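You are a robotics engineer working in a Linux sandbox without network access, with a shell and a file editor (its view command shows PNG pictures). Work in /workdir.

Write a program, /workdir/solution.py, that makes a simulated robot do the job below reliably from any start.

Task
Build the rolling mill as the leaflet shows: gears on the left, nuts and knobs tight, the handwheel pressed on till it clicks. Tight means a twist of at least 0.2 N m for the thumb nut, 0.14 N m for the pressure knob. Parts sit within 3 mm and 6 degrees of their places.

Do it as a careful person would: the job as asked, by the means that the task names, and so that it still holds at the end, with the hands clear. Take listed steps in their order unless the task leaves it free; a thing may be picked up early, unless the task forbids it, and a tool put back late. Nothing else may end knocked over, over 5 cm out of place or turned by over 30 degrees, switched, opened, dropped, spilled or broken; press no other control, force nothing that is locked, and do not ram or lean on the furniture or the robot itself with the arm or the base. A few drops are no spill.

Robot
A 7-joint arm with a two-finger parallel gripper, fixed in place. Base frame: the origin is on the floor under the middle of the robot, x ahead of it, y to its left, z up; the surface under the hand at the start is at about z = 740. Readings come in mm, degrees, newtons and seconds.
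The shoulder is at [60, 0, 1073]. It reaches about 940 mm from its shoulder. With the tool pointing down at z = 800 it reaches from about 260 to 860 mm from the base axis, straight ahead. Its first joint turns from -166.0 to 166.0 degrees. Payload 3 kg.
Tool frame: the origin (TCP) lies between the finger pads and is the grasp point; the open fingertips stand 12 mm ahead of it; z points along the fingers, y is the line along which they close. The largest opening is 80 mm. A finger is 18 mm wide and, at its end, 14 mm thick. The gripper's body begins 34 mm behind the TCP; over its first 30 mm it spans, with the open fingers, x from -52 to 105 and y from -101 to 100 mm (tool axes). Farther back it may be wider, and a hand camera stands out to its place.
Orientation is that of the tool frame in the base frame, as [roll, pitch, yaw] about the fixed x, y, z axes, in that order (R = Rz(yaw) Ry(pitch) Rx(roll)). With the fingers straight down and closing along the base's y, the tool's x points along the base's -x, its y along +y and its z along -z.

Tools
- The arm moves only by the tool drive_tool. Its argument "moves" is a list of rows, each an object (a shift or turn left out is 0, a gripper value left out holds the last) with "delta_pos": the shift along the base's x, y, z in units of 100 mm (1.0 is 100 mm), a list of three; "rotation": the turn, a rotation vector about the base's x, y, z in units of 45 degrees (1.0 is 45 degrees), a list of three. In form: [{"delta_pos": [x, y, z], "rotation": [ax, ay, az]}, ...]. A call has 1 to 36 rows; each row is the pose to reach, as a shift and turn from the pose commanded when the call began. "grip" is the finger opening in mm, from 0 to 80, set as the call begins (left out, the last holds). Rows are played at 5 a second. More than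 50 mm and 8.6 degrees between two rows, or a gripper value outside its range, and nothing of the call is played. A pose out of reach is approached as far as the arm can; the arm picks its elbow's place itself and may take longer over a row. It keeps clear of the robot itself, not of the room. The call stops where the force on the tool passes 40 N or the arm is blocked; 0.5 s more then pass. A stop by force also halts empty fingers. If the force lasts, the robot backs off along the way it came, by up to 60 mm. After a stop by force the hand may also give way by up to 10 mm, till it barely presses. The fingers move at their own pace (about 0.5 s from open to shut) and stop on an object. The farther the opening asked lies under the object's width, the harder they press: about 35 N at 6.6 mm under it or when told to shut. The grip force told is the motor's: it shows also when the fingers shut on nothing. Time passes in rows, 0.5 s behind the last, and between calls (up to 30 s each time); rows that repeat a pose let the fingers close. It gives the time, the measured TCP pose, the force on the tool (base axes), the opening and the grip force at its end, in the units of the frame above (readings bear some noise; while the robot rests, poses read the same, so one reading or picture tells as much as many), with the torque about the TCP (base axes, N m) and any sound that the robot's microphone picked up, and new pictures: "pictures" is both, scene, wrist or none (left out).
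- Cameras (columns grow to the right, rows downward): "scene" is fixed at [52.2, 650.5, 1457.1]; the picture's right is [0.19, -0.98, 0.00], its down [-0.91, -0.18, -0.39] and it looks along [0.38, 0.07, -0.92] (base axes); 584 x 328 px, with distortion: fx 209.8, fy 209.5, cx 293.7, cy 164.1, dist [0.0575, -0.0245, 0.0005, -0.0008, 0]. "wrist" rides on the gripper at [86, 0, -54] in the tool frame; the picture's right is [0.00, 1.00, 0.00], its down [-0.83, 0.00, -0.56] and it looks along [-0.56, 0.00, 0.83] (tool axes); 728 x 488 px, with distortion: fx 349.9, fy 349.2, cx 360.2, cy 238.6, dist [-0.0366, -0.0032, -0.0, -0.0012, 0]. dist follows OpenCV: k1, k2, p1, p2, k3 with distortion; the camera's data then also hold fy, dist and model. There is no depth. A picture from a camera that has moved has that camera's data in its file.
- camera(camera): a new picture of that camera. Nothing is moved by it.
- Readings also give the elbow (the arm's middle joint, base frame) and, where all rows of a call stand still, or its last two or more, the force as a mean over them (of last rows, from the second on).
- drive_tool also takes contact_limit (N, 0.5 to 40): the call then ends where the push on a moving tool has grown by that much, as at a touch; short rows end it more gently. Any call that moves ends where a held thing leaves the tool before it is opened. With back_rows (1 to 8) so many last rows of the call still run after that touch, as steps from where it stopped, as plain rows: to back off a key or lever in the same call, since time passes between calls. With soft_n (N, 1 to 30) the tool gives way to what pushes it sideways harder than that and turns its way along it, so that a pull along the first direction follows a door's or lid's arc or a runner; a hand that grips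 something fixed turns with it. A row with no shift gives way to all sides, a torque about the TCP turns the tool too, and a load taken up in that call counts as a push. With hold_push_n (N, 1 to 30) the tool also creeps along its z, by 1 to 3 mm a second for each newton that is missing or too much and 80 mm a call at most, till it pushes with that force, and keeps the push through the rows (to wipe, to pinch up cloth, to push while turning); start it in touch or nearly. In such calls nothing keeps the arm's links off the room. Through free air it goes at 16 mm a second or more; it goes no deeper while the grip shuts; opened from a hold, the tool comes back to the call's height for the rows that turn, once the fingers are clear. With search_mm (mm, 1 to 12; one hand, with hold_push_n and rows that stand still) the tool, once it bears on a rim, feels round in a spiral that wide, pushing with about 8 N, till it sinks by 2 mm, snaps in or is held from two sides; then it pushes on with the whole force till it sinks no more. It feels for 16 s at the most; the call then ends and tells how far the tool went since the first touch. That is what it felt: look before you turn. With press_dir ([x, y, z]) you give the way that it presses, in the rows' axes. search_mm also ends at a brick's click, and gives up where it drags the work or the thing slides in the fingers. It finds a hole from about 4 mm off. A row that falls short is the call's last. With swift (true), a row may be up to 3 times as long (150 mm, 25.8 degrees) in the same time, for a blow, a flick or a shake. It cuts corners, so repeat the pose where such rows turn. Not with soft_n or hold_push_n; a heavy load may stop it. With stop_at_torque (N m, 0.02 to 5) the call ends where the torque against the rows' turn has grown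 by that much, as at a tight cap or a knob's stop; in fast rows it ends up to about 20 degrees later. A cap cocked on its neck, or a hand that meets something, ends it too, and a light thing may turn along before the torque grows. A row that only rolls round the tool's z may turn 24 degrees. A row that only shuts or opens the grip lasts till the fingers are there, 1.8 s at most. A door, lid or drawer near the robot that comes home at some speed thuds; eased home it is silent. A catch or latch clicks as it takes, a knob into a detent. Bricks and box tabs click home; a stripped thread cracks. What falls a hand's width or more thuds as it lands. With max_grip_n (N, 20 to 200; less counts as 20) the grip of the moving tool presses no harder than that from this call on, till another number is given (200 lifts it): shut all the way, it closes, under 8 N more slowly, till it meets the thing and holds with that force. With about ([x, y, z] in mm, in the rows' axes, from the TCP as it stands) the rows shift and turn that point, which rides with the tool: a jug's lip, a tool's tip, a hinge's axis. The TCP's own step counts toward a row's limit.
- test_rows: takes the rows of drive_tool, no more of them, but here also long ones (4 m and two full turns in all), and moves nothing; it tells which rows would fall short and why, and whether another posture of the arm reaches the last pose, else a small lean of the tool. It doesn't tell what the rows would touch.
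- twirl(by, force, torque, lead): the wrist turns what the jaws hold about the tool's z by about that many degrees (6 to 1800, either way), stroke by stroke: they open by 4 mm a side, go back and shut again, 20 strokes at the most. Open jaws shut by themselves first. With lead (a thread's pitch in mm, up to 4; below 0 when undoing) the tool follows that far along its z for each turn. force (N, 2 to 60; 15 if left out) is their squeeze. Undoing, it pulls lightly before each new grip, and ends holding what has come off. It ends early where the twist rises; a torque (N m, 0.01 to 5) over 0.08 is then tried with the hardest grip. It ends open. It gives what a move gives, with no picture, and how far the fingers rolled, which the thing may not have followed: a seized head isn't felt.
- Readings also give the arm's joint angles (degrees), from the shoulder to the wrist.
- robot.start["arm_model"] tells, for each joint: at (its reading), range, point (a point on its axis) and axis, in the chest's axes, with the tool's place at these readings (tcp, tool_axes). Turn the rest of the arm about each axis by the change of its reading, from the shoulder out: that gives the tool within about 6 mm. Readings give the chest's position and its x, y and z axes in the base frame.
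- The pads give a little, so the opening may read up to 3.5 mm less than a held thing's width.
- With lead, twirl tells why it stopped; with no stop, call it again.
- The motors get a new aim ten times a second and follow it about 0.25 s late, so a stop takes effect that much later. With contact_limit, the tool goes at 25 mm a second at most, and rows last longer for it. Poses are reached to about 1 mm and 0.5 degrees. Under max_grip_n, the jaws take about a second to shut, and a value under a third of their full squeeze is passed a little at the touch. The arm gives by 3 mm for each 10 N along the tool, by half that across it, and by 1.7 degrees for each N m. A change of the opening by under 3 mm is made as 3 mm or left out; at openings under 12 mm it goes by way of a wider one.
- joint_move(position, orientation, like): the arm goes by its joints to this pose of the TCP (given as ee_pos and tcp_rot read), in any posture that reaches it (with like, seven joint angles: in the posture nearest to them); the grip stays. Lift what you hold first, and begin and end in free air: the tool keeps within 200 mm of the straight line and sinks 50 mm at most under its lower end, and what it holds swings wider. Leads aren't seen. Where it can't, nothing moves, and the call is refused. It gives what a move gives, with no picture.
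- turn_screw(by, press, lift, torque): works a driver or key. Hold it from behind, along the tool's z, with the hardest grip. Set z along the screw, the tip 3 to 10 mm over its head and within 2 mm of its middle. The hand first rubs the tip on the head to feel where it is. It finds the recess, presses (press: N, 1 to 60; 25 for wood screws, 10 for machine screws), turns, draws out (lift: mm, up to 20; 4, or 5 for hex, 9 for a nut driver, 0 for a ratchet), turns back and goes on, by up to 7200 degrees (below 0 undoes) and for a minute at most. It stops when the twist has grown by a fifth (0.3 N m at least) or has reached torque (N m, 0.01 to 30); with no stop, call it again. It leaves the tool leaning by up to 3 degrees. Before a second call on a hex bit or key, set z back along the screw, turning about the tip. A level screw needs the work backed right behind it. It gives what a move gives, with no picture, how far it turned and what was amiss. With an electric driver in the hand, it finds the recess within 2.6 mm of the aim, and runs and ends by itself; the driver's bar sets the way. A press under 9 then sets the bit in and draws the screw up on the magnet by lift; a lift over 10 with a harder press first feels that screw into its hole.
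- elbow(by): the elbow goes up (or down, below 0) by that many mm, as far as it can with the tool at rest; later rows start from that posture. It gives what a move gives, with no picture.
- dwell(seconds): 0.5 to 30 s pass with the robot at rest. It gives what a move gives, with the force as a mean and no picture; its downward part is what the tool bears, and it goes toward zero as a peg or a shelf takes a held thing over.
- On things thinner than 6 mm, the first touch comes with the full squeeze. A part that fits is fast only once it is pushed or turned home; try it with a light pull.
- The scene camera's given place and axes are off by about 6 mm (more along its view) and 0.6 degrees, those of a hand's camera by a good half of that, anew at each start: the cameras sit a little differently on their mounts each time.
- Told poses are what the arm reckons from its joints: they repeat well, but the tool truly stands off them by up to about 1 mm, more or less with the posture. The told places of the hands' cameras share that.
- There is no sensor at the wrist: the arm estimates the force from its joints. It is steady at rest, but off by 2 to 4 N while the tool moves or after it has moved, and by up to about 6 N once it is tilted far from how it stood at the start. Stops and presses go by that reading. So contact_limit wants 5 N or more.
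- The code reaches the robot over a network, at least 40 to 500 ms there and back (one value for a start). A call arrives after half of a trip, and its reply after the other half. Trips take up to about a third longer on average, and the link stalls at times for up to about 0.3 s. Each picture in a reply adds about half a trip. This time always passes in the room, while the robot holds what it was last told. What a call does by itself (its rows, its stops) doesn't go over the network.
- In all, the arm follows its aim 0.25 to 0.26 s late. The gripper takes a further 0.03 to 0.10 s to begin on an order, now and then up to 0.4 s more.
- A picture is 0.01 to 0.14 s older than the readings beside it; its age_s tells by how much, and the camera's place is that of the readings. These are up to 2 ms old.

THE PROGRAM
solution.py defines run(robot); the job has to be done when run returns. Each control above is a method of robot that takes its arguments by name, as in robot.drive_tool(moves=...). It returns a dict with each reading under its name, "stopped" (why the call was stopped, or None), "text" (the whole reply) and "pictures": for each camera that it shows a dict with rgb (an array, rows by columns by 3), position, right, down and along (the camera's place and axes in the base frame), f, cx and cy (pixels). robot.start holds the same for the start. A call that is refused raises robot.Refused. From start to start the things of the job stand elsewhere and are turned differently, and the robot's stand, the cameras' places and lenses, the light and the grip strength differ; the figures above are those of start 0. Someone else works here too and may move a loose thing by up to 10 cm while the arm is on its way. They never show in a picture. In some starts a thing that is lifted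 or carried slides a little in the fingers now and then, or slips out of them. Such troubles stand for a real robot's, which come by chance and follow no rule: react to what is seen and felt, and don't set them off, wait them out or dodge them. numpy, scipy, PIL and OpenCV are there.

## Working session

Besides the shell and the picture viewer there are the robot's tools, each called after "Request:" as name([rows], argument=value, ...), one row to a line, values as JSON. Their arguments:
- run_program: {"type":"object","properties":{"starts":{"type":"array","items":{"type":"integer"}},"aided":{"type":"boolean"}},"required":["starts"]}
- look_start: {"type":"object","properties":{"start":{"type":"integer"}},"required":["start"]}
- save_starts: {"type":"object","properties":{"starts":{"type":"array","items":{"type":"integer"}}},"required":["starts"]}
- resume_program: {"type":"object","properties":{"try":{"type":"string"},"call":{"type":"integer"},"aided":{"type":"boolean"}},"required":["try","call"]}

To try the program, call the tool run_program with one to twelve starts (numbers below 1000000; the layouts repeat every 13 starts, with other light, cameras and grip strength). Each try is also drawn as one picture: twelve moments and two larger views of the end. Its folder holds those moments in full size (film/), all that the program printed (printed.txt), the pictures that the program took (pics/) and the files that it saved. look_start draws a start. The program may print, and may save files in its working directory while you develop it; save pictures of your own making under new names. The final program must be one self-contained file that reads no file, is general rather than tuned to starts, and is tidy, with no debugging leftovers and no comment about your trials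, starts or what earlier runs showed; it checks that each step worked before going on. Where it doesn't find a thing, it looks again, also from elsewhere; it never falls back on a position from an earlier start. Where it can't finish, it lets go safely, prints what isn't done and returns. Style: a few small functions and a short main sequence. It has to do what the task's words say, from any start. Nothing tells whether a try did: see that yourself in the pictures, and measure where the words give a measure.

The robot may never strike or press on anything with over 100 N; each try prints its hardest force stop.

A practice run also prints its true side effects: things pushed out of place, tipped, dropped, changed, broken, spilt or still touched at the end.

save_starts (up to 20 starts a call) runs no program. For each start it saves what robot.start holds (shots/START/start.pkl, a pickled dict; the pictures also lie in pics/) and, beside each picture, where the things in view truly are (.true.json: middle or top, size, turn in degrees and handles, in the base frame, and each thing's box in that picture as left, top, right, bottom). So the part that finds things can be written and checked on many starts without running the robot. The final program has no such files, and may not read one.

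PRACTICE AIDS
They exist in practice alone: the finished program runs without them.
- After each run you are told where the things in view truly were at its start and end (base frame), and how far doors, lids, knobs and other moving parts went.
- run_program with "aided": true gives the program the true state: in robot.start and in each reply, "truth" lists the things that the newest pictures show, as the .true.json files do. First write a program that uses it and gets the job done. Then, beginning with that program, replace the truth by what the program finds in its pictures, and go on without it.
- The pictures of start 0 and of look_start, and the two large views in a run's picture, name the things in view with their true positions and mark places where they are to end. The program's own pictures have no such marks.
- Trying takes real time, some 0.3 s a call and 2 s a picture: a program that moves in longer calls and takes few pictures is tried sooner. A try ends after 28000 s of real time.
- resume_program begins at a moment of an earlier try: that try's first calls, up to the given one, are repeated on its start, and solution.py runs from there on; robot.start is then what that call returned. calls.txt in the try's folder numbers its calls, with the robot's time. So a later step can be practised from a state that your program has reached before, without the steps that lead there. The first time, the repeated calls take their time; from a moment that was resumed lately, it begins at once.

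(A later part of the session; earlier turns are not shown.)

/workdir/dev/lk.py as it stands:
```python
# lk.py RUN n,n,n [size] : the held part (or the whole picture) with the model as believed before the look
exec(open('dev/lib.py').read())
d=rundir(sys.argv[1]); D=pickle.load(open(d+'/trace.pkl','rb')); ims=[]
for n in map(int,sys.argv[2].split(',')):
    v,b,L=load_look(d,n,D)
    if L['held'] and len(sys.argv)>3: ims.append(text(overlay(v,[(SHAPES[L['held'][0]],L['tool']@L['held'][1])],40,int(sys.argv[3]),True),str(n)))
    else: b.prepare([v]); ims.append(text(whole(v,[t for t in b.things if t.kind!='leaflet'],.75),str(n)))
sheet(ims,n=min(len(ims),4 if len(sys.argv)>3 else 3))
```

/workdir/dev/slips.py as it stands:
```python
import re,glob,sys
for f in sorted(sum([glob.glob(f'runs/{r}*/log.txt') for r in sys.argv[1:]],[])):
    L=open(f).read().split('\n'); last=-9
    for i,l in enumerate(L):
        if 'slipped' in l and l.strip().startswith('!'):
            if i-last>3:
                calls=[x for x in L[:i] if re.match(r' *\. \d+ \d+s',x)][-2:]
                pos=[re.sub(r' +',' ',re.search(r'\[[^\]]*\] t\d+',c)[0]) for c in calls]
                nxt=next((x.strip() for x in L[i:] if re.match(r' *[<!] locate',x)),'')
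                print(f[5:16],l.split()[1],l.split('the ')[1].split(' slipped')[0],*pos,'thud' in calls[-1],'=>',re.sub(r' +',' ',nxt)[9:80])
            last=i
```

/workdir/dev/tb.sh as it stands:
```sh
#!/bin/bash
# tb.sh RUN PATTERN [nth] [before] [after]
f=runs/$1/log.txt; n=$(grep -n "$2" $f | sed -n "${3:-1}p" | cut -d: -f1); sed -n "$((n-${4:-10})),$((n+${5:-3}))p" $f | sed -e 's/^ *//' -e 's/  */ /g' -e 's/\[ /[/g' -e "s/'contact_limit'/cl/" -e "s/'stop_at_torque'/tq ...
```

Request:
run_program(starts=[46,62,63,64,65,66,67,68,69,70,71,202])

```text
start 46: the program ran to its end; ended at 27 s after 64 calls; force stops 0; side effects: none; picture: runs/041_start46/film.png
truly, at the start (base frame, mm): short bearing middle [4.0, 583.0, 749.0], turned 66.0 degrees; tall bearing middle [92.0, 638.0, 756.0], turned -35.0 degrees; black bearing middle [356.0, 629.0, 754.0], turned -76.0 degrees; short bearing middle [238.0, 388.0, 749.0], turned -116.0 degrees; tall bearing middle [225.0, 474.0, 756.0], turned 49.0 degrees; black bearing middle [290.0, 249.0, 754.0], turned -127.0 degrees; grooved roller middle [141.0, 731.0, 764.0], turned 29.0 degrees; plain roller middle [210.0, 761.0, 764.0], turned -148.0 degrees; mill bridge middle [434.0, 536.0, 756.0], turned -77.0 degrees; thumb nut middle [84.0, 496.0, 747.0], turned -107.0 degrees; pressure knob middle [355.0, 191.0, 752.0], turned -98.0 degrees; thumb nut middle [114.0, 453.0, 747.0], turned 135.0 degrees; pressure knob middle [469.0, 393.0, 752.0], turned 117.0 degrees; red handwheel middle [320.0, 432.0, 758.0], turned -65.0 degrees
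truly, at the end (base frame, mm): short bearing middle [4.0, 583.0, 749.0], turned 66.0 degrees; tall bearing middle [92.0, 638.0, 756.0], turned -35.0 degrees; black bearing middle [356.0, 629.0, 754.0], turned -76.0 degrees; short bearing middle [238.0, 388.0, 749.0], turned -116.0 degrees; tall bearing middle [225.0, 474.0, 756.0], turned 49.0 degrees; black bearing middle [290.0, 249.0, 754.0], turned -127.0 degrees; grooved roller middle [141.0, 731.0, 764.0], turned 29.0 degrees; plain roller middle [210.0, 761.0, 764.0], turned -148.0 degrees; mill bridge middle [434.0, 536.0, 756.0], turned -77.0 degrees; thumb nut middle [84.0, 496.0, 747.0], turned -107.0 degrees; pressure knob middle [355.0, 191.0, 752.0], turned -98.0 degrees; thumb nut middle [114.0, 453.0, 747.0], turned 135.0 degrees; pressure knob middle [469.0, 393.0, 752.0], turned 117.0 degrees; red handwheel middle [320.0, 432.0, 758.0], turned -65.0 degrees
Trying again: the arm falls short.
Trying again: the arm falls short.
Trying again: the arm falls short.
Trying again: the arm falls short.
Trying again: the arm falls short.
Trying again: the arm falls short.
Trying again: the arm falls short.
Trying again: the arm falls short.
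Stopped: the mill's base could not be made out. Not mounted: short bearing, short bearing, grooved roller, tall bearing, tall bearing, plain roller, black bearing, black bearing, bridge, thumb nut, thumb nut, pressure knob, pressure knob, handwheel.
calls 64 pics 0 cpu 1 t 27

start 62: the program ran to its end; ended at 2400 s after 1209 calls; force stops 0; side effects: none; picture: runs/041_start62/film.png
truly, at the start (base frame, mm): short bearing middle [546.0, 627.0, 749.0], turned 111.0 degrees; tall bearing middle [375.0, 229.0, 756.0], turned 6.0 degrees; black bearing middle [707.0, 482.0, 754.0], turned 0.0 degrees; short bearing middle [683.0, 194.0, 749.0], turned -52.0 degrees; tall bearing middle [738.0, 320.0, 756.0], turned 46.0 degrees; black bearing middle [789.0, -30.0, 754.0], turned 89.0 degrees; grooved roller middle [523.0, 435.0, 764.0], turned 28.0 degrees; plain roller middle [592.0, 464.0, 764.0], turned -149.0 degrees; mill bridge middle [625.0, 105.0, 756.0], turned -5.0 degrees; thumb nut middle [391.0, 312.0, 747.0], turned -63.0 degrees; pressure knob middle [419.0, -92.0, 752.0], turned 177.0 degrees; thumb nut middle [474.0, 304.0, 747.0], turned -19.0 degrees; pressure knob middle [702.0, -130.0, 752.0], turned -86.0 degrees; red handwheel middle [429.0, 105.0, 758.0], turned -34.0 degrees; screw holder middle [620.0, -40.0, 748.0], turned -90.0 degrees
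truly, at the end (base frame, mm): black bearing middle [580.0, 218.0, 831.0], turned 90.0 degrees; black bearing middle [580.0, 313.0, 831.0], turned 90.0 degrees; grooved roller middle [580.0, 271.0, 784.0], turned 180.0 degrees; plain roller middle [580.0, 260.0, 817.0], turned 180.0 degrees; mill bridge middle [580.0, 266.0, 862.0], turned 90.0 degrees; thumb nut middle [554.0, 312.0, 865.0], turned 45.0 degrees; pressure knob middle [580.0, 218.0, 871.0], turned -39.0 degrees; thumb nut middle [607.0, 218.0, 865.0], turned 144.0 degrees; pressure knob middle [580.0, 313.0, 871.0], turned 175.0 degrees; red handwheel middle [580.0, 182.0, 816.0], turned 180.0 degrees; screw holder middle [620.0, -39.0, 748.0], turned -90.0 degrees; leaflet middle [898.0, 226.0, 873.0], turned -89.0 degrees; roller rest middle [558.0, 450.0, 746.0], turned -58.0 degrees
Trying again: the short bearing slipped out of the fingers.
Trying again: the short bearing slipped out of the fingers.
Trying again: the tall bearing slipped out of the fingers.
Trying again: the tall bearing slipped out of the fingers.
Trying again: the bridge slipped out of the fingers.
Trying again: the pressure knob slipped out of the fingers.
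Trying again: the pressure knob did not go into its place.
Trying again: the fingers did not close on the pressure knob.
The rolling mill is built.
calls 1209 pics 166 cpu 188 t 2400

start 63: the program ran to its end; ended at 1903 s after 926 calls; force stops 0; side effects: none; picture: runs/041_start63/film.png
truly, at the start (base frame, mm): short bearing middle [349.0, 407.0, 749.0], turned -80.0 degrees; tall bearing middle [408.0, 723.0, 756.0], turned -119.0 degrees; black bearing middle [370.0, 560.0, 754.0], turned 109.0 degrees; short bearing middle [387.0, 287.0, 749.0], turned -124.0 degrees; tall bearing middle [642.0, 381.0, 756.0], turned -59.0 degrees; black bearing middle [396.0, 226.0, 754.0], turned 160.0 degrees; grooved roller middle [512.0, 621.0, 764.0], turned -7.0 degrees; plain roller middle [585.0, 605.0, 764.0], turned 176.0 degrees; mill bridge middle [622.0, 224.0, 756.0], turned -91.0 degrees; thumb nut middle [425.0, 477.0, 747.0], turned 166.0 degrees; pressure knob middle [510.0, 16.0, 752.0], turned 163.0 degrees; thumb nut middle [434.0, 399.0, 747.0], turned -109.0 degrees; pressure knob middle [752.0, 140.0, 752.0], turned 152.0 degrees; red handwheel middle [490.0, 214.0, 758.0], turned 94.0 degrees; screw holder middle [570.0, 110.0, 748.0], turned -90.0 degrees
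truly, at the end (base frame, mm): black bearing middle [530.0, 368.0, 831.0], turned 90.0 degrees; mill bridge middle [531.0, 416.0, 862.0], turned -90.0 degrees; thumb nut middle [504.0, 462.0, 865.0], turned 3.0 degrees; pressure knob middle [531.0, 463.0, 871.0], turned 77.0 degrees; thumb nut middle [557.0, 368.0, 865.0], turned 93.0 degrees; pressure knob middle [531.0, 368.0, 871.0], turned 64.0 degrees; red handwheel middle [531.0, 332.0, 817.0], turned 0.0 degrees; leaflet middle [822.0, 479.0, 873.0], turned -85.0 degrees; roller rest middle [550.0, 613.0, 746.0], turned -94.0 degrees
The rolling mill is built.
calls 926 pics 92 cpu 103 t 1902

start 64: the program ran to its end; ended at 2331 s after 1144 calls; force stops 1, the hardest at 45 N; side effects: none; picture: runs/041_start64/film.png
truly, at the start (base frame, mm): short bearing middle [647.0, 270.0, 749.0], turned 158.0 degrees; tall bearing middle [691.0, 187.0, 756.0], turned 56.0 degrees; black bearing middle [559.0, 369.0, 754.0], turned -90.0 degrees; short bearing middle [349.0, -161.0, 749.0], turned 108.0 degrees; tall bearing middle [350.0, -46.0, 756.0], turned -64.0 degrees; black bearing middle [707.0, 99.0, 754.0], turned -64.0 degrees; grooved roller middle [411.0, 376.0, 764.0], turned 1.0 degrees; plain roller middle [485.0, 369.0, 764.0], turned -176.0 degrees; mill bridge middle [609.0, 5.0, 756.0], turned -89.0 degrees; thumb nut middle [387.0, 134.0, 747.0], turned 126.0 degrees; pressure knob middle [520.0, -234.0, 752.0], turned -102.0 degrees; thumb nut middle [328.0, 163.0, 747.0], turned 57.0 degrees; pressure knob middle [714.0, -129.0, 752.0], turned 69.0 degrees; red handwheel middle [453.0, -39.0, 758.0], turned -89.0 degrees; screw holder middle [570.0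, -140.0, 748.0], turned -90.0 degrees
truly, at the end (base frame, mm): black bearing middle [530.0, 118.0, 831.0], turned -90.0 degrees; mill bridge middle [531.0, 165.0, 862.0], turned -90.0 degrees; thumb nut middle [557.0, 118.0, 865.0], turned 177.0 degrees; pressure knob middle [531.0, 213.0, 871.0], turned 94.0 degrees; thumb nut middle [504.0, 212.0, 865.0], turned 159.0 degrees; pressure knob middle [531.0, 118.0, 871.0], turned -163.0 degrees; red handwheel middle [530.0, 82.0, 817.0], turned 180.0 degrees; screw holder middle [570.0, -142.0, 748.0], turned -91.0 degrees; leaflet middle [849.0, 188.0, 873.0], turned -91.0 degrees; roller rest middle [448.0, 373.0, 746.0], turned -86.0 degrees
Trying again: the short bearing slipped out of the fingers.
Trying again: the short bearing slipped out of the fingers.
Trying again: the short bearing is no longer where it was.
Trying again: the short bearing slipped out of the fingers.
Trying again: the fingers did not close on the short bearing.
Trying again: the fingers did not close on the short bearing.
Trying again: the fingers did not close on the short bearing.
Trying again: the fingers did not close on the short bearing.
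Trying again: the pressure knob did not find its way into the mill's base.
Trying again: the pressure knob did not find its way into the mill's base.
The rolling mill is built.
calls 1144 pics 140 cpu 180 t 2330

start 65: the program ran to its end; ended at 1672 s after 875 calls; force stops 0; side effects: none; picture: runs/041_start65/film.png
truly, at the start (base frame, mm): short bearing middle [251.0, 831.0, 749.0], turned -142.0 degrees; tall bearing middle [65.0, 647.0, 756.0], turned -52.0 degrees; black bearing middle [-76.0, 704.0, 754.0], turned 150.0 degrees; short bearing middle [226.0, 322.0, 749.0], turned -58.0 degrees; tall bearing middle [206.0, 433.0, 756.0], turned -19.0 degrees; black bearing middle [512.0, 302.0, 754.0], turned 148.0 degrees; grooved roller middle [18.0, 767.0, 764.0], turned 46.0 degrees; plain roller middle [75.0, 817.0, 764.0], turned -130.0 degrees; mill bridge middle [413.0, 550.0, 756.0], turned -122.0 degrees; thumb nut middle [90.0, 700.0, 747.0], turned 140.0 degrees; pressure knob middle [390.0, 264.0, 752.0], turned -55.0 degrees; thumb nut middle [47.0, 547.0, 747.0], turned -38.0 degrees; pressure knob middle [514.0, 486.0, 752.0], turned -130.0 degrees; red handwheel middle [317.0, 400.0, 758.0], turned -61.0 degrees; screw holder middle [467.0, 410.0, 748.0], turned -45.0 degrees
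truly, at the end (base frame, mm): black bearing middle [256.0, 565.0, 831.0], turned 135.0 degrees; plain roller middle [227.0, 594.0, 817.0], turned -135.0 degrees; mill bridge middle [223.0, 598.0, 862.0], turned -45.0 degrees; thumb nut middle [275.0, 583.0, 865.0], turned -81.0 degrees; pressure knob middle [190.0, 632.0, 871.0], turned -75.0 degrees; thumb nut middle [171.0, 612.0, 865.0], turned 66.0 degrees; pressure knob middle [257.0, 565.0, 871.0], turned -80.0 degrees; red handwheel middle [282.0, 539.0, 816.0], turned -135.0 degrees; screw holder middle [467.0, 410.0, 748.0], turned -45.0 degrees; leaflet middle [433.0, 840.0, 873.0], turned -43.0 degrees; roller rest middle [46.0, 792.0, 746.0], turned -40.0 degrees
The rolling mill is built.
calls 875 pics 89 cpu 92 t 1672

start 66: the program ran to its end; ended at 2020 s after 1011 calls; force stops 0; side effects: none; picture: runs/041_start66/film.png
truly, at the start (base frame, mm): short bearing middle [53.0, 701.0, 749.0], turned 70.0 degrees; tall bearing middle [150.0, 595.0, 756.0], turned -148.0 degrees; black bearing middle [396.0, 743.0, 754.0], turned -68.0 degrees; short bearing middle [554.0, 315.0, 749.0], turned 151.0 degrees; tall bearing middle [460.0, 349.0, 756.0], turned 38.0 degrees; black bearing middle [493.0, 207.0, 754.0], turned 112.0 degrees; grooved roller middle [154.0, 771.0, 764.0], turned 39.0 degrees; plain roller middle [217.0, 812.0, 764.0], turned -138.0 degrees; mill bridge middle [536.0, 573.0, 756.0], turned 48.0 degrees; thumb nut middle [199.0, 524.0, 747.0], turned -148.0 degrees; pressure knob middle [681.0, 284.0, 752.0], turned -40.0 degrees; thumb nut middle [245.0, 591.0, 747.0], turned 14.0 degrees; pressure knob middle [727.0, 554.0, 752.0],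 turned -3.0 degrees; red handwheel middle [445.0, 483.0, 758.0], turned -46.0 degrees
truly, at the end (base frame, mm): black bearing middle [398.0, 564.0, 831.0], turned -45.0 degrees; grooved roller middle [360.0, 602.0, 784.0], turned 45.0 degrees; plain roller middle [368.0, 594.0, 817.0], turned -135.0 degrees; mill bridge middle [364.0, 599.0, 862.0], turned 135.0 degrees; thumb nut middle [312.0, 612.0, 865.0], turned -48.0 degrees; pressure knob middle [331.0, 632.0, 871.0], turned 143.0 degrees; thumb nut middle [416.0, 583.0, 865.0], turned -113.0 degrees; pressure knob middle [398.0, 565.0, 871.0], turned 149.0 degrees; red handwheel middle [423.0, 539.0, 817.0], turned -135.0 degrees; screw holder middle [609.0, 410.0, 748.0], turned -46.0 degrees; leaflet middle [553.0, 829.0, 873.0], turned -43.0 degrees
Trying again: the short bearing is no longer where it was.
Trying again: the pressure knob stays 9 mm above its seat.
The rolling mill is built.
calls 1011 pics 94 cpu 104 t 2020

start 67: the program ran to its end; ended at 1727 s after 884 calls; force stops 0; side effects: none; picture: runs/041_start67/film.png
truly, at the start (base frame, mm): short bearing middle [194.0, 452.0, 749.0], turned -64.0 degrees; tall bearing middle [79.0, 657.0, 756.0], turned 87.0 degrees; black bearing middle [-29.0, 723.0, 754.0], turned -103.0 degrees; short bearing middle [136.0, 487.0, 749.0], turned -24.0 degrees; tall bearing middle [256.0, 276.0, 756.0], turned -129.0 degrees; black bearing middle [403.0, 269.0, 754.0], turned 143.0 degrees; grooved roller middle [151.0, 702.0, 764.0], turned 54.0 degrees; plain roller middle [201.0, 758.0, 764.0], turned -123.0 degrees; mill bridge middle [445.0, 501.0, 756.0], turned 94.0 degrees; thumb nut middle [80.0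, 524.0, 747.0], turned -63.0 degrees; pressure knob middle [462.0, 355.0, 770.0], turned -47.0 degrees; thumb nut middle [295.0, 407.0, 747.0], turned -38.0 degrees; pressure knob middle [509.0, 291.0, 752.0], turned -116.0 degrees; red handwheel middle [346.0, 338.0, 758.0], turned -144.0 degrees
truly, at the end (base frame, mm): mill bridge middle [258.0, 562.0, 862.0], turned 135.0 degrees; thumb nut middle [206.0, 577.0, 865.0], turned 43.0 degrees; pressure knob middle [291.0, 528.0, 871.0], turned 108.0 degrees; thumb nut middle [310.0, 547.0, 865.0], turned 83.0 degrees; pressure knob middle [225.0, 596.0, 871.0], turned 121.0 degrees; red handwheel middle [317.0, 503.0, 816.0], turned 45.0 degrees; leaflet middle [508.0, 748.0, 873.0], turned -49.0 degrees; roller rest middle [176.0, 731.0, 746.0], turned -33.0 degrees
The rolling mill is built.
calls 884 pics 80 cpu 90 t 1727

start 68: the program ran to its end; ended at 1949 s after 1015 calls; force stops 0; side effects: none; picture: runs/041_start68/film.png
truly, at the start (base frame, mm): short bearing middle [153.0, 596.0, 749.0], turned -169.0 degrees; tall bearing middle [28.0, 700.0, 756.0], turned 53.0 degrees; black bearing middle [83.0, 630.0, 754.0], turned 126.0 degrees; short bearing middle [638.0, 559.0, 749.0], turned -154.0 degrees; tall bearing middle [439.0, 308.0, 756.0], turned 69.0 degrees; black bearing middle [521.0, 497.0, 754.0], turned 97.0 degrees; grooved roller middle [101.0, 765.0, 764.0], turned 26.0 degrees; plain roller middle [171.0, 791.0, 764.0], turned -151.0 degrees; mill bridge middle [470.0, 556.0, 756.0], turned 41.0 degrees; thumb nut middle [108.0, 477.0, 747.0], turned -84.0 degrees; pressure knob middle [548.0, 318.0, 752.0], turned -54.0 degrees; thumb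 nut middle [203.0, 572.0, 747.0], turned -138.0 degrees; pressure knob middle [610.0, 490.0, 770.0], turned -49.0 degrees; red handwheel middle [347.0, 402.0, 758.0], turned -30.0 degrees; screw holder middle [584.0, 467.0, 748.0], turned -49.0 degrees
truly, at the end (base frame, mm): black bearing middle [327.0, 565.0, 831.0], turned -45.0 degrees; black bearing middle [260.0, 632.0, 831.0], turned 135.0 degrees; grooved roller middle [289.0, 602.0, 784.0], turned 45.0 degrees; plain roller middle [297.0, 594.0, 817.0], turned -135.0 degrees; mill bridge middle [294.0, 598.0, 862.0], turned 135.0 degrees; thumb nut middle [346.0, 583.0, 865.0], turned 16.0 degrees; pressure knob middle [260.0, 632.0, 871.0], turned 109.0 degrees; thumb nut middle [241.0, 612.0, 865.0], turned 158.0 degrees; pressure knob middle [327.0, 565.0, 871.0], turned 98.0 degrees; red handwheel middle [352.0, 539.0, 816.0], turned -135.0 degrees; screw holder middle [584.0, 467.0, 748.0], turned -49.0 degrees; leaflet middle [504.0, 786.0, 873.0], turned -46.0 degrees; roller rest middle [137.0, 779.0, 746.0], turned -61.0 degrees
Trying again: the short bearing slipped out of the fingers.
Trying again: the thumb nut slipped out of the fingers.
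The rolling mill is built.
calls 1015 pics 109 cpu 121 t 1949

start 69: the program ran to its end; ended at 1870 s after 874 calls; force stops 0; side effects: none; picture: runs/041_start69/film.png
truly, at the start (base frame, mm): short bearing middle [145.0, 645.0, 749.0], turned -139.0 degrees; tall bearing middle [60.0, 630.0, 756.0], turned 72.0 degrees; black bearing middle [469.0, 662.0, 754.0], turned 144.0 degrees; short bearing middle [682.0, 378.0, 749.0], turned -136.0 degrees; tall bearing middle [372.0, 444.0, 756.0], turned -179.0 degrees; black bearing middle [394.0, 275.0, 754.0], turned -6.0 degrees; grooved roller middle [172.0, 747.0, 764.0], turned 55.0 degrees; plain roller middle [220.0, 804.0, 764.0], turned -122.0 degrees; mill bridge middle [542.0, 558.0, 756.0], turned -42.0 degrees; thumb nut middle [196.0, 596.0, 747.0], turned 5.0 degrees; pressure knob middle [612.0, 468.0, 752.0], turned 55.0 degrees; thumb nut middle [234.0, 637.0, 747.0], turned -136.0 degrees; pressure knob middle [579.0, 367.0, 770.0], turned -16.0 degrees; red handwheel middle [441.0, 397.0, 758.0], turned -43.0 degrees
truly, at the end (base frame, mm): black bearing middle [398.0, 564.0, 831.0], turned -45.0 degrees; plain roller middle [368.0, 594.0, 817.0], turned -135.0 degrees; mill bridge middle [364.0, 598.0, 862.0], turned -45.0 degrees; thumb nut middle [312.0, 612.0, 865.0], turned 89.0 degrees; pressure knob middle [330.0, 632.0, 871.0], turned 17.0 degrees; thumb nut middle [416.0, 583.0, 865.0], turned -41.0 degrees; pressure knob middle [397.0, 565.0, 871.0], turned 143.0 degrees; red handwheel middle [423.0, 539.0, 816.0], turned -135.0 degrees; leaflet middle [631.0, 728.0, 873.0], turned -43.0 degrees; roller rest middle [196.0, 776.0, 746.0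], turned -31.0 degrees
Trying again: the thumb nut slipped out of the fingers.
The rolling mill is built.
calls 874 pics 87 cpu 102 t 1870

start 70: the program ran to its end; ended at 1660 s after 769 calls; force stops 0; side effects: mill screw is still touched; picture: runs/041_start70/film.png
truly, at the start (base frame, mm): short bearing middle [8.0, 572.0, 749.0], turned -85.0 degrees; tall bearing middle [174.0, 474.0, 756.0], turned -116.0 degrees; black bearing middle [327.0, 653.0, 754.0], turned 65.0 degrees; short bearing middle [420.0, 634.0, 749.0], turned 79.0 degrees; tall bearing middle [289.0, 330.0, 756.0], turned 65.0 degrees; black bearing middle [233.0, 443.0, 754.0], turned -26.0 degrees; grooved roller middle [125.0, 747.0, 764.0], turned 52.0 degrees; plain roller middle [176.0, 802.0, 764.0], turned -124.0 degrees; mill bridge middle [467.0, 508.0, 756.0], turned -68.0 degrees; thumb nut middle [68.0, 551.0, 747.0], turned 107.0 degrees; pressure knob middle [431.0, 200.0, 752.0], turned 32.0 degrees; thumb nut middle [38.0, 486.0, 747.0], turned -57.0 degrees; pressure knob middle [450.0, 300.0, 770.0], turned -35.0 degrees; red handwheel middle [347.0, 405.0, 758.0], turned -25.0 degrees
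truly, at the end (base frame, mm): black bearing middle [292.0, 529.0, 831.0], turned -45.0 degrees; plain roller middle [262.0, 559.0, 817.0], turned -135.0 degrees; mill bridge middle [258.0, 563.0, 862.0], turned -45.0 degrees; thumb nut middle [310.0, 547.0, 865.0], turned -158.0 degrees; pressure knob middle [457.0, 287.0, 854.0], turned 162.0 degrees; thumb nut middle [206.0, 577.0, 865.0], turned 44.0 degrees; pressure knob middle [433.0, 318.0, 760.0], turned -157.0 degrees; screw holder middle [434.0, 270.0, 748.0], turned -36.0 degrees
Trying again: the black bearing is no longer where it was.
Trying again: the pressure knob did not go into its place.
Trying again: the arm falls short.
Trying again: there is no place to set the pressure knob down.
Trying again: there is no place to set the pressure knob down.
Trying again: there is no place to set the pressure knob down.
Trying again: there is no place to set the pressure knob down.
Trying again: there is no place to set the pressure knob down.
Trying again: there is no place to set the pressure knob down.
Stopped: the pressure knob could not be mounted. Not mounted: pressure knob, pressure knob, handwheel.
Trying again: there is no place to set the pressure knob down.
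Trying again: there is no place to set the pressure knob down.
Trying again: there is no place to set the pressure knob down.
Trying again: there is no place to set the pressure knob down.
Trying again: there is no place to set the pressure knob down.
Trying again: there is no place to set the pressure knob down.
Trying again: there is no place to set the pressure knob down.
Trying again: there is no place to set the pressure knob down.
Stopped: the hand could not be freed.
calls 769 pics 92 cpu 178 t 1660

start 71: the program ran to its end; ended at 2292 s after 1125 calls; force stops 3, the hardest at 54 N; side effects: none; picture: runs/041_start71/film.png
truly, at the start (base frame, mm): short bearing middle [327.0, 665.0, 749.0], turned -119.0 degrees; tall bearing middle [286.0, 755.0, 756.0], turned -136.0 degrees; black bearing middle [-77.0, 796.0, 754.0], turned 149.0 degrees; short bearing middle [424.0, 244.0, 749.0], turned 126.0 degrees; tall bearing middle [370.0, 606.0, 756.0], turned 83.0 degrees; black bearing middle [572.0, 401.0, 754.0], turned -141.0 degrees; grooved roller middle [46.0, 769.0, 764.0], turned 35.0 degrees; plain roller middle [111.0, 806.0, 764.0], turned -142.0 degrees; mill bridge middle [436.0, 525.0, 756.0], turned 45.0 degrees; thumb nut middle [25.0, 580.0, 747.0], turned 27.0 degrees; pressure knob middle [473.0, 335.0, 752.0], turned -173.0 degrees; thumb nut middle [214.0, 430.0, 747.0], turned 117.0 degrees; pressure knob middle [577.0, 559.0, 752.0], turned 108.0 degrees; red handwheel middle [332.0, 403.0, 758.0], turned -63.0 degrees; screw holder middle [467.0, 410.0, 748.0], turned -45.0 degrees
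truly, at the end (base frame, mm): black bearing middle [256.0, 564.0, 831.0], turned -45.0 degrees; mill bridge middle [223.0, 598.0, 862.0], turned 135.0 degrees; thumb nut middle [171.0, 612.0, 865.0], turned -139.0 degrees; pressure knob middle [190.0, 632.0, 871.0], turned -118.0 degrees; thumb nut middle [275.0, 583.0, 865.0], turned -134.0 degrees; pressure knob middle [257.0, 565.0, 873.0], turned -75.0 degrees; red handwheel middle [282.0, 539.0, 817.0], turned -136.0 degrees; screw holder middle [467.0, 410.0, 748.0], turned -45.0 degrees; leaflet middle [439.0, 824.0, 873.0], turned -46.0 degrees; roller rest middle [79.0, 788.0, 746.0], turned -51.0 degrees
Trying again: the thumb nut slipped out of the fingers.
Trying again: the thumb nut slipped out of the fingers.
Trying again: the pressure knob did not find its way into the mill's base.
Trying again: the pressure knob slipped out of the fingers.
Trying again: the pressure knob stays 6 mm above its seat.
The rolling mill is built.
calls 1125 pics 125 cpu 132 t 2292

start 202: the program ran to its end; ended at 2032 s after 906 calls; force stops 1, the hardest at 40 N; side effects: none; picture: runs/041_start202/film.png
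truly, at the start (base frame, mm): short bearing middle [4.0, 583.0, 749.0], turned 66.0 degrees; tall bearing middle [92.0, 638.0, 756.0], turned -35.0 degrees; black bearing middle [356.0, 629.0, 754.0], turned -76.0 degrees; short bearing middle [238.0, 388.0, 749.0], turned -116.0 degrees; tall bearing middle [225.0, 474.0, 756.0], turned 49.0 degrees; black bearing middle [290.0, 249.0, 754.0], turned -127.0 degrees; grooved roller middle [141.0, 731.0, 764.0], turned 29.0 degrees; plain roller middle [210.0, 761.0, 764.0], turned -148.0 degrees; mill bridge middle [434.0, 536.0, 756.0], turned -77.0 degrees; thumb nut middle [84.0, 496.0, 747.0], turned -107.0 degrees; pressure knob middle [355.0, 191.0, 752.0], turned -98.0 degrees; thumb nut middle [114.0, 453.0, 747.0], turned 135.0 degrees; pressure knob middle [469.0, 393.0, 752.0], turned 117.0 degrees; red handwheel middle [320.0, 432.0, 758.0], turned -65.0 degrees
truly, at the end (base frame, mm): black bearing middle [292.0, 529.0, 831.0], turned 135.0 degrees; plain roller middle [262.0, 559.0, 817.0], turned -135.0 degrees; mill bridge middle [258.0, 563.0, 862.0], turned 135.0 degrees; thumb nut middle [206.0, 577.0, 865.0], turned -3.0 degrees; pressure knob middle [225.0, 596.0, 871.0], turned -29.0 degrees; thumb nut middle [310.0, 548.0, 865.0], turned -113.0 degrees; pressure knob middle [292.0, 529.0, 871.0], turned -76.0 degrees; red handwheel middle [317.0, 504.0, 817.0], turned -135.0 degrees; leaflet middle [463.0, 795.0, 873.0], turned -49.0 degrees; roller rest middle [176.0, 747.0, 746.0], turned -57.0 degrees
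The rolling mill is built.
calls 906 pics 92 cpu 102 t 2032
```

```bash
cd /workdir; head -16 runs/041_start46/log.txt | cut -c1-200; echo; grep -h -m1 ' j ' runs/041_start*/log.txt | cut -c1-150; grep -h ' j ' runs/041_start*/log.txt | grep -v start46 | wc -l;  grep -h ' j ' runs/041_start[67]*/log.txt runs/041_start202/log.txt | grep 'found no' | wc -l; python3 dev/slips.py 041 | cut -c1-190; grep -c . dev/p5.log; grep FAIL dev/p5.log
```

```text
> find_mill 
 > unwind 
  . 1 0s j [-171.8  372.8 1146.4] q63,-35,48,129,26,78,100 it found no way there; nothing moved
  . 2 0s j [-171.8  372.8 1146.4] q63,-35,48,129,26,78,100 it found no way there; nothing moved
 < unwind  cpu0.0
 > unwind 
  . 3 0s j [-171.8  372.8 1146.4] q63,-35,48,129,26,78,100 it found no way there; nothing moved
  . 4 0s j [-171.8  372.8 1146.4] q63,-35,48,129,26,78,100 it found no way there; nothing moved
 < unwind  cpu0.0
 . 5 6s d21  [ -95.8  440.6 1140.2] t12 F [1.8 1.6 1.2] g 80.0 q15,-80,57,129,70,101,-31  
 > unwind 
  . 6 6s j [ -95.8  440.6 1140.2] q15,-80,57,129,70,101,-31 it found no way there; nothing moved
  . 7 6s j [ -95.8  440.6 1140.2] q15,-80,57,129,70,101,-31 it found no way there; nothing moved
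 < unwind  cpu0.0
 . 8 8s d21  [ -81.7  449.7 1138.7] t13 F [1.  1.1 0. ] g 80.0 q3,-95,52,129,80,115,-50  
! find_mill the arm falls short

  . 2 8s j [ 184.5  463.3 1110.1] q76,-13,-1,127,0,66,-170 
  . 1 0s j [-171.8  372.8 1146.4] q63,-35,48,129,26,78,100 it found no way there; nothing moved
  . 2 5s j [ 511.2 -164.1 1109.6] q-17,-13,-2,128,-1,66,-170 
  . 2 6s j [ 515.2  152.5 1110. ] q18,-13,0,127,0,66,-170 
  . 1 4s j [ 446.9 -284.4 1110.1] q-33,-13,-3,127,-1,66,-169 
  . 2 7s j [ 362.9  372.  1110.1] q51,-13,-0,128,-0,66,-170 
  . 1 7s j [ 184.1  463.6 1110.1] q73,-13,2,128,1,66,-170 
  . 2 8s j [ 184.1  463.8 1109.8] q71,-13,3,128,1,66,-171 
  . 1 6s j [ 346.6  384.6 1110. ] q56,-13,-2,128,-1,66,-169 
  . 1 7s j [ 184.1  463.6 1109.4] q75,-13,0,128,0,66,-170 
  . 1 7s j [ 184.2  463.7 1109.7] q76,-13,-1,127,-0,66,-170 
  . 2 7s j [ 427.2  308.9 1110. ] q40,-13,-0,128,-0,66,-170 
63
0
041_start62 enter short bearing [-159.6 -179.2 170. ] t0 [-128.7 -140.3 170.1] t0 True => short[-139.5 -153.2 9. ] r0 cpu1.9
041_start62 enter short bearing [-139.1 -152.9 170.2] t0 [-26.4 -46.1 170.3] t1 True => short[-10.6 -86.6 9. ] r0 cpu1.8
041_start62 take tall bearing [-55.5 157.6 25.6] t0 [-55.3 158. 55.7] t0 False => tall[-53.9 157.5 16.5] r0 cpu1.7
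041_start62 enter tall bearing [ 35.7 -205.2 56.5] t0 [ 36.4 -205.5 199.9] t0 True => tall[ 27.4 -85.3 12.5] r2 cpu2.0
041_start62 enter bridge [-160.4 -181. 171. ] t0 [-110.6 -108.1 173.1] t0 True => bridge[-129.2 -175. 15.8] r0 cpu2.0
041_start62 enter pressure knob [306. 74.5 80.4] t0 [306.2 74.8 199.9] t0 True => knob[ 357.1 -161.5 11.8] r1 cpu1.8
041_start64 enter short bearing [-105.4 117.2 44.5] t0 [-105.2 116.5 169.9] t0 True => short[-107.1 119.9 9. ] r0 cpu2.1
041_start64 enter short bearing [-107.1 120.6 170.1] t0 [-26.5 66.2 170.3] t0 True => short[ 326.1 -180.6 9. ] r0 cpu2.0
041_start64 set_down short bearing [-51.1 109.2 85.1] t18 [-122. 87.7 85.3] t19 False => short[-58.8 92.2 12.5] r2 cpu1.7
041_start68 set_down short bearing [-92.1 -91. 84.9] t0 [ -67.3 -102.5 84.9] t0 False => short[-81. -85.6 9. ] r0 cpu2.7
041_start68 enter thumb nut [-140.1 -160.2 44.2] t0 [-139.8 -159.8 153.4] t0 False => nut[ -45.9 -216.9 7.1] r0 cpu1.4
041_start69 take thumb nut [-117.2 -120.4 14.2] t0 [-117.3 -120.3 44.1] t0 False => nut[-117.6 -120.1 7.1] r0 cpu1.6
041_start71 take thumb nut [-127.3 -153.4 13.7] t0 [-127. -152.6 43.7] t0 False => nut[-127.5 -151.8 7.1] r0 cpu1.5
041_start71 enter thumb nut [-127.4 -151.6 170.5] t0 [-71.4 -55.6 170.2] t0 True => nut[-138. -220.4 7.1] r2 cpu1.5
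041_start71 recover pressure knob [-47.4 0.5 161.4] t1 [-47.4 0.1 212.3] t1 False => knob[-47.3 0.8 139.1] r0 cpu4.5
23
4 47 13 wheel 1 [ 78. -32.]  FAIL 942s
10 47 13 wheel 1 [ 99. -26.]  FAIL 603s
13 50 12 knob 2 [20. 50.] plate FAIL 934s
15 50 9 nut 1 [-19.  33.] plate FAIL 527s
```

```bash
cd /workdir; grep -v '^ *\. ' runs/041_start70/log.txt | grep -A42 'STEP 11' | cut -c1-150; dev/tb.sh 041_start70 'did not go into its place' 1 22 16
```

```text
> mount knob [ 47.5   0.  156.5] STEP 11 at call 642
 > locate knob
  > review knob[321.  -49.   29.9] r0 
  < review knob[320.9 -49.3  29.9] r0  cpu1.1
  > update 
  < update missing [] cpu0.1
 < locate knob[320.9 -49.3  29.9] r0  cpu2.4
 > take w32.2 open 52.2 skew 0 cost 0
 < take tcp in part [ 0.1 -0.  -4.6] pivot 0.0  cpu0.2
 > insert 
  > enter 
   > check_hold 
   < check_hold tcp in part [ 0.1 -0.  -4.6] pivot 0.0  p0.77 e0.37 mill refit [-0.3  0.3] 0.2 cpu0.1
  < enter left [-2.2  2.  10.1] cpu0.5
 ! insert the pressure knob did not go into its place
! mount the pressure knob did not go into its place
> recover 
 > set_down 
  > enter 
   > check_hold 
   < check_hold tcp in part [ 0.1 -0.  -4.6] pivot 0.0  p0.78 e0.17 mill refit [0. 0.] 0.0 cpu0.1
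  < enter left [-0.4 -0.6 -4.7] cpu0.3
 < set_down  cpu0.3
< recover  cpu0.3
> mount knob again
 > locate knob
  > review knob[321.2 -49.2  29.9] r0 
  < review None cpu1.1
  > update 
  < update missing ['knob'] cpu3.7
  > update 
  < update missing ['knob'] cpu1.7
  > review knob[ 378.2 -133.7   11.8] r1 
  < review knob[ 378.6 -134.1   11.8] r1  cpu1.1
  > update 
  < update missing [] cpu0.5
 < locate knob[ 378.6 -134.1   11.8] r1  cpu10.0
 > locate holder
  > review holder[327.4 -83.6   8. ] r0 
  < review holder[330.7 -81.9   8. ] r0  cpu1.1
  > update 
  < update missing ['knob'] cpu1.8
 < locate holder[330.7 -81.9   8. ] r0  cpu3.5
. 656 1432s d10 {cl: 9.0} [321.1 -49.4 50.8] t0 F [-1.9 -1.9 0.6] g 52.0 q13,25,21,137,-24,21,-30 
. 657 1434s d3 {'grip': 0.0} [321.2 -49.5 50.9] t0 F [-1.8 -1.8 1.1] g 32.4 q13,25,21,137,-24,22,-30 
. 658 1435s d5 [320.9 -49.7 80.8] t0 F [-1.2 -1. 0.4] g 32.4 q10,20,25,138,-20,25,-33 
< take tcp in part [0.1 -0. -4.6] pivot 0.0
> insert 
> enter 
. 659 1438s d5 [321.4 -50. 199.7] t0 F [-2.1 -0.7 1.1] g 32.4 q4,2,33,138,-2,40,-46 
. 660 1443s d21 [73.9 1.3 200.5] t0 F [-1.5 -1.4 0.5] g 32.4 q13,21,52,122,-22,47,-147 
. 661 1444s d4 [47.4 0.1 199.8] t0 F [-0.6 -3.3 0.6] g 32.4 q15,24,54,119,-26,49,-156 
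. 662 1446s d2 [47.6 0.1 181. ] t0 F [-1.8 -1.6 0.9] g 32.4 q16,26,52,120,-28,47,-155 
. 663 pic 82
> check_hold 
< check_hold tcp in part [0.1 -0. -4.6] pivot 0.0 p0.77 e0.37 mill refit [-0.3 0.3] 0.2
. 664 1448s d3 [47.3 -0. 167.3] t0 F [-1.7 -1.2 0.8] g 32.4 q17,27,51,120,-30,46,-154 
. 665 1450s d6 {cl: 9.0} [47.1 0.1 164.9] t0 F [-2.2 -1.2 2.5] g 32.4 q17,28,50,120,-30,46,-154 row 5: touch; the commanded pose now lies on the row's line, as far along as th
. 666 1451s d5 {cl: 7.3} [47.2 0.2 164.9] t0 F [-2. -1.6 2.2] g 32.4 q17,28,51,120,-30,46,-154 row 3: touch; the commanded pose now lies on the row's line, as far along as the
. 667 1468s d3 {srch: 4} [46.1 -2.5 162. ] t1 F [-2.3 -0.7 10.1] g 32.4 q16,28,52,121,-31,44,-156 
< enter left [-2.2 2. 10.1]
. 668 1470s d10 {cl: 7.0} [46.9 -2.8 162. ] t0 F [-0.9 -3.2 3.5] g 32.4 q16,28,52,121,-31,45,-156 row 3: touch; the commanded pose now lies on the row's line, as far along as 
. 669 1476s d15 {tq: 0.25} [48.3 -3.3 162.3] t0 F [-0.8 -3.1 4.7] g 32.4 q55,18,12,122,-6,40,78 
. 670 1478s d6 {cl: 7.0} [48.3 -3. 165.4] t0 F [-0.6 -1.2 0.7] g 32.4 q55,18,12,122,-6,40,79 
. 671 1479s d2 [48.2 -3.3 173.6] t0 F [-0.1 -2.1 1.3] g 32.4 q54,17,12,122,-6,41,78 
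! insert the pressure knob did not go into its place
! mount the pressure knob did not go into its place
> recover 
. 672 1481s d3 [48.4 -3.1 214.1] t0 F [-1.4 -2.4 -1.2] g 32.4 q54,13,13,121,-4,46,77 
> set_down 
> enter 
. 673 1484s d10 [321.7 -49.6 79.1] t0 F [-1.1 -2.4 1.4] g 32.4 q37,18,0,139,-0,23,73 
. 674 pic 83
> check_hold 
< check_hold tcp in part [0.1 -0. -4.6] pivot 0.0 p0.78 e0.17 mill refit [0. 0.] 0.0
. 675 1486s d3 [320.2 -48.4 65.5] t0 F [-1. -3.1 1.4] g 32.4 q37,20,0,138,-0,22,73 
. 676 1487s d2 [321.3 -49.6 65.4] t0 F [-1. -2.5 1.6] g 32.4 q37,20,0,138,-0,22,73 
. 677 1489s d6 {cl: 9.0} [321.4 -49.7 60.2] t0 F [-1.3 -1.7 2.2] g 32.4 q37,21,0,138,-0,21,73 row 6: touch; the commanded pose now lies on the row's line, as far along as the 
. 678 1490s d4 {cl: 8.4} [321.4 -49.7 60.1] t0 F [-1.4 -2.1 3.1] g 32.4 q37,21,0,138,-0,21,72 row 4: touch; the commanded pose now lies on the row's line, as far along as the 
. 679 1503s d3 {srch: 4} [316.3 -53.4 46.1] t2 F [-0.5 -1. 1.9] g 32.4 q35,23,3,138,2,19,70 row 3: SANK
. 680 1505s d5 [321.4 -48.6 46.2] t0 F [-1.5 -1.3 1.3] g 32.4 q37,24,0,137,0,19,72 
< enter left [-0.4 -0.6 -4.7]
```

```bash
cd /workdir; pkill -f p5.py; export OMP_NUM_THREADS=1; cat dev/p5.log | tr '\n' ';' | tr -s ' '; echo; python3 dev/lk.py 041_start70 81,82,83 400; cp dev/a.png dev/b.png; for r in 62 64 66 71; do grep -A3 -B1 'check_hold tcp in part.*-[45]\.[0-9]\]' runs/041_start$r/log.txt | grep 'check_hold t' | cut -c1-120; done; dev/tb.sh 041_start70 'falls short' 1 14 2
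```

```text
0 48 8 bridge 0 [152. 71.] move 5s;1 44 7 black 0 [-107. 32.] move 3s;2 48 3 tall 2 [-103. 0.] move 57s;3 48 1 short 3 [ -67. -168.] move 1s;4 47 13 wheel 1 [ 78. -32.] FAIL 942s;5 47 11 knob 1 [106. 40.] move 104s;6 44 7 black 1 [-49. 55.] plate move 77s;7 50 8 bridge 0 [180. 116.] direct 0s;8 47 4 tall 0 [-61. -91.] move 2s;9 43 12 knob 2 [203. 106.] move 0s;10 47 13 wheel 1 [ 99. -26.] FAIL 603s;11 41 1 short 2 [-46. -83.] move 1s;12 45 3 tall 2 [101. 181.] move 2s;13 50 12 knob 2 [20. 50.] plate FAIL 934s;14 41 11 knob 2 [ 88. -35.] move 0s;15 50 9 nut 1 [-19. 33.] plate FAIL 527s;16 44 7 black 1 [-11. -51.] plate move 3s;17 47 11 knob 2 [122. 24.] move 50s;18 50 5 plain 0 [-128. 2.] move 11s;19 45 5 plain 0 [-119. -8.] move 4s;20 50 3 tall 0 [ 4. -48.] plate move 27s;21 42 10 nut 2 [-110. 36.] move 1s;22 47 5 plain 0 [-104. 118.] direct 1s;
   < check_hold tcp in part [ 0.1 -0.  -5.5] pivot 0.1  p0.83 e0.24 mill refit [-0.3  0.2] 0.4 cpu0.1
   < check_hold tcp in part [ 0.1 -0.  -5.3] pivot 0.1  p0.83 e0.38 mill refit [-0.2  0.3] 0.4 cpu0.1
   < check_hold tcp in part [-0.   0.  -4.7] pivot 0.3  p0.52 e0.30 mill refit [-0.6  0.1] -0.3 cpu0.1
   < check_hold tcp in part [-0.4  0.  -4.2] pivot 0.2  p0.92 e0.31 mill refit [-0.   0.2] 0.3 cpu0.1
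   < check_hold tcp in part [-0.6  0.  -5.2] pivot 0.4  p0.91 e0.36 mill refit [-0.1  0.3] 0.3 cpu0.1
   < check_hold tcp in part [-0.6  0.  -5.2] pivot 0.4  p0.58 e0.29 mill refit [0. 0.] 0.0 cpu0.1
   < check_hold tcp in part [-0.3  0.  -4.5] pivot 0.3  p0.92 e0.38 mill refit [0.  0.3] 0.3 cpu0.1
   < check_hold tcp in part [-0.   0.  -5.6] pivot 0.3  p0.68 e0.22 mill refit [-0.2  0.5] -0.3 cpu0.1
   < check_hold tcp in part [ 0.1 -0.  -4.7] pivot 0.1  p0.92 e0.25 mill refit [-0.1 -0.1] 0.1 cpu0.1
   < check_hold tcp in part [ 0.6 -0.  -5.6] pivot 0.1  p0.87 e0.46 mill refit [ 0.  -0.1] -0.0 cpu0.1
   < check_hold tcp in part [-0.5  0.  -4.7] pivot 0.2  p0.91 e0.42 mill refit [-0.1  0.3] 0.3 cpu0.1
   < check_hold tcp in part [-0.2  0.  -5.1] pivot 0.2  p0.65 e0.44 mill refit [-0.6  0.6] -0.2 cpu0.1
   < check_hold tcp in part [-0.1  0.  -4.7] pivot 0.1  p0.57 e0.31 mill refit [-0.3  0.6] -0.2 cpu0.1
. 705 1575s d2 [374.6 -148.8 60.4] t27 F [-1. -3.5 1.4] g 52.0 q6,16,25,146,122,9,-120 
. 706 1578s d10 {cl: 9.0} [375. -148.6 25.3] t27 F [-0.3 -2.2 2. ] g 52.0 q11,23,18,143,131,11,-132 
. 707 1579s d3 {'grip': 0.0} [375. -148.7 25.3] t27 F [-0.2 -2.2 2.2] g 32.8 q11,23,18,143,131,11,-132 
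. 708 1581s d5 [375.1 -148.6 55.7] t27 F [0.3 -1.6 1.6] g 32.8 q8,17,23,146,123,9,-122 
< take tcp in part [8.6 0. -7.4] pivot 47.9
> set_down 
> enter 
. 709 1583s d2 [375.3 -148.7 84.3] t27 F [-0.5 -1.3 1. ] g 32.8 q5,11,28,150,112,9,-108 
. 710 1588s d21 [344.7 -89.4 85.2] t27 F [-1. -0.2 0.8] g 32.8 q76,33,-27,124,145,-20,22 
. 711 1591s d16 [326.2 -61. 84.2] t41 F [-2.9 1.5 0.7] g 32.8 q93,52,-42,109,164,-33,84 
> unwind 
. 712 1592s d10 [326.9 -62.4 101.1] t41 F [-1.5 1.4 0.8] g 32.8 q94,50,-44,110,162,-33,84 
< unwind
. 713 1593s d5 [326.4 -61.2 97.8] t42 F [-2.3 1.6 2.6] g 32.8 q95,51,-44,110,164,-33,87 
! enter the arm falls short
! set_down the arm falls short
! mount the arm falls shortTraceback (most recent call last):
  File "/workdir/dev/lk.py", line 8, in <module>
    sheet(ims,n=min(len(ims),4 if len(sys.argv)>3 else 3))
    ~~~~~^^^^^^^^^^^^^^^^^^^^^^^^^^^^^^^^^^^^^^^^^^^^^^^^^
  File "<string>", line 32, in sheet
    return _nx.concatenate(arrs, 1, dtype=dtype, casting=casting)
           ~~~~~~~~~~~~~~~^^^^^^^^^^^^^^^^^^^^^^^^^^^^^^^^^^^^^^^
ValueError: all the input array dimensions except for the concatenation axis must match exactly, but along dimension 0, the array at index 0 has size 366 and the array at index 1 has size 400
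```

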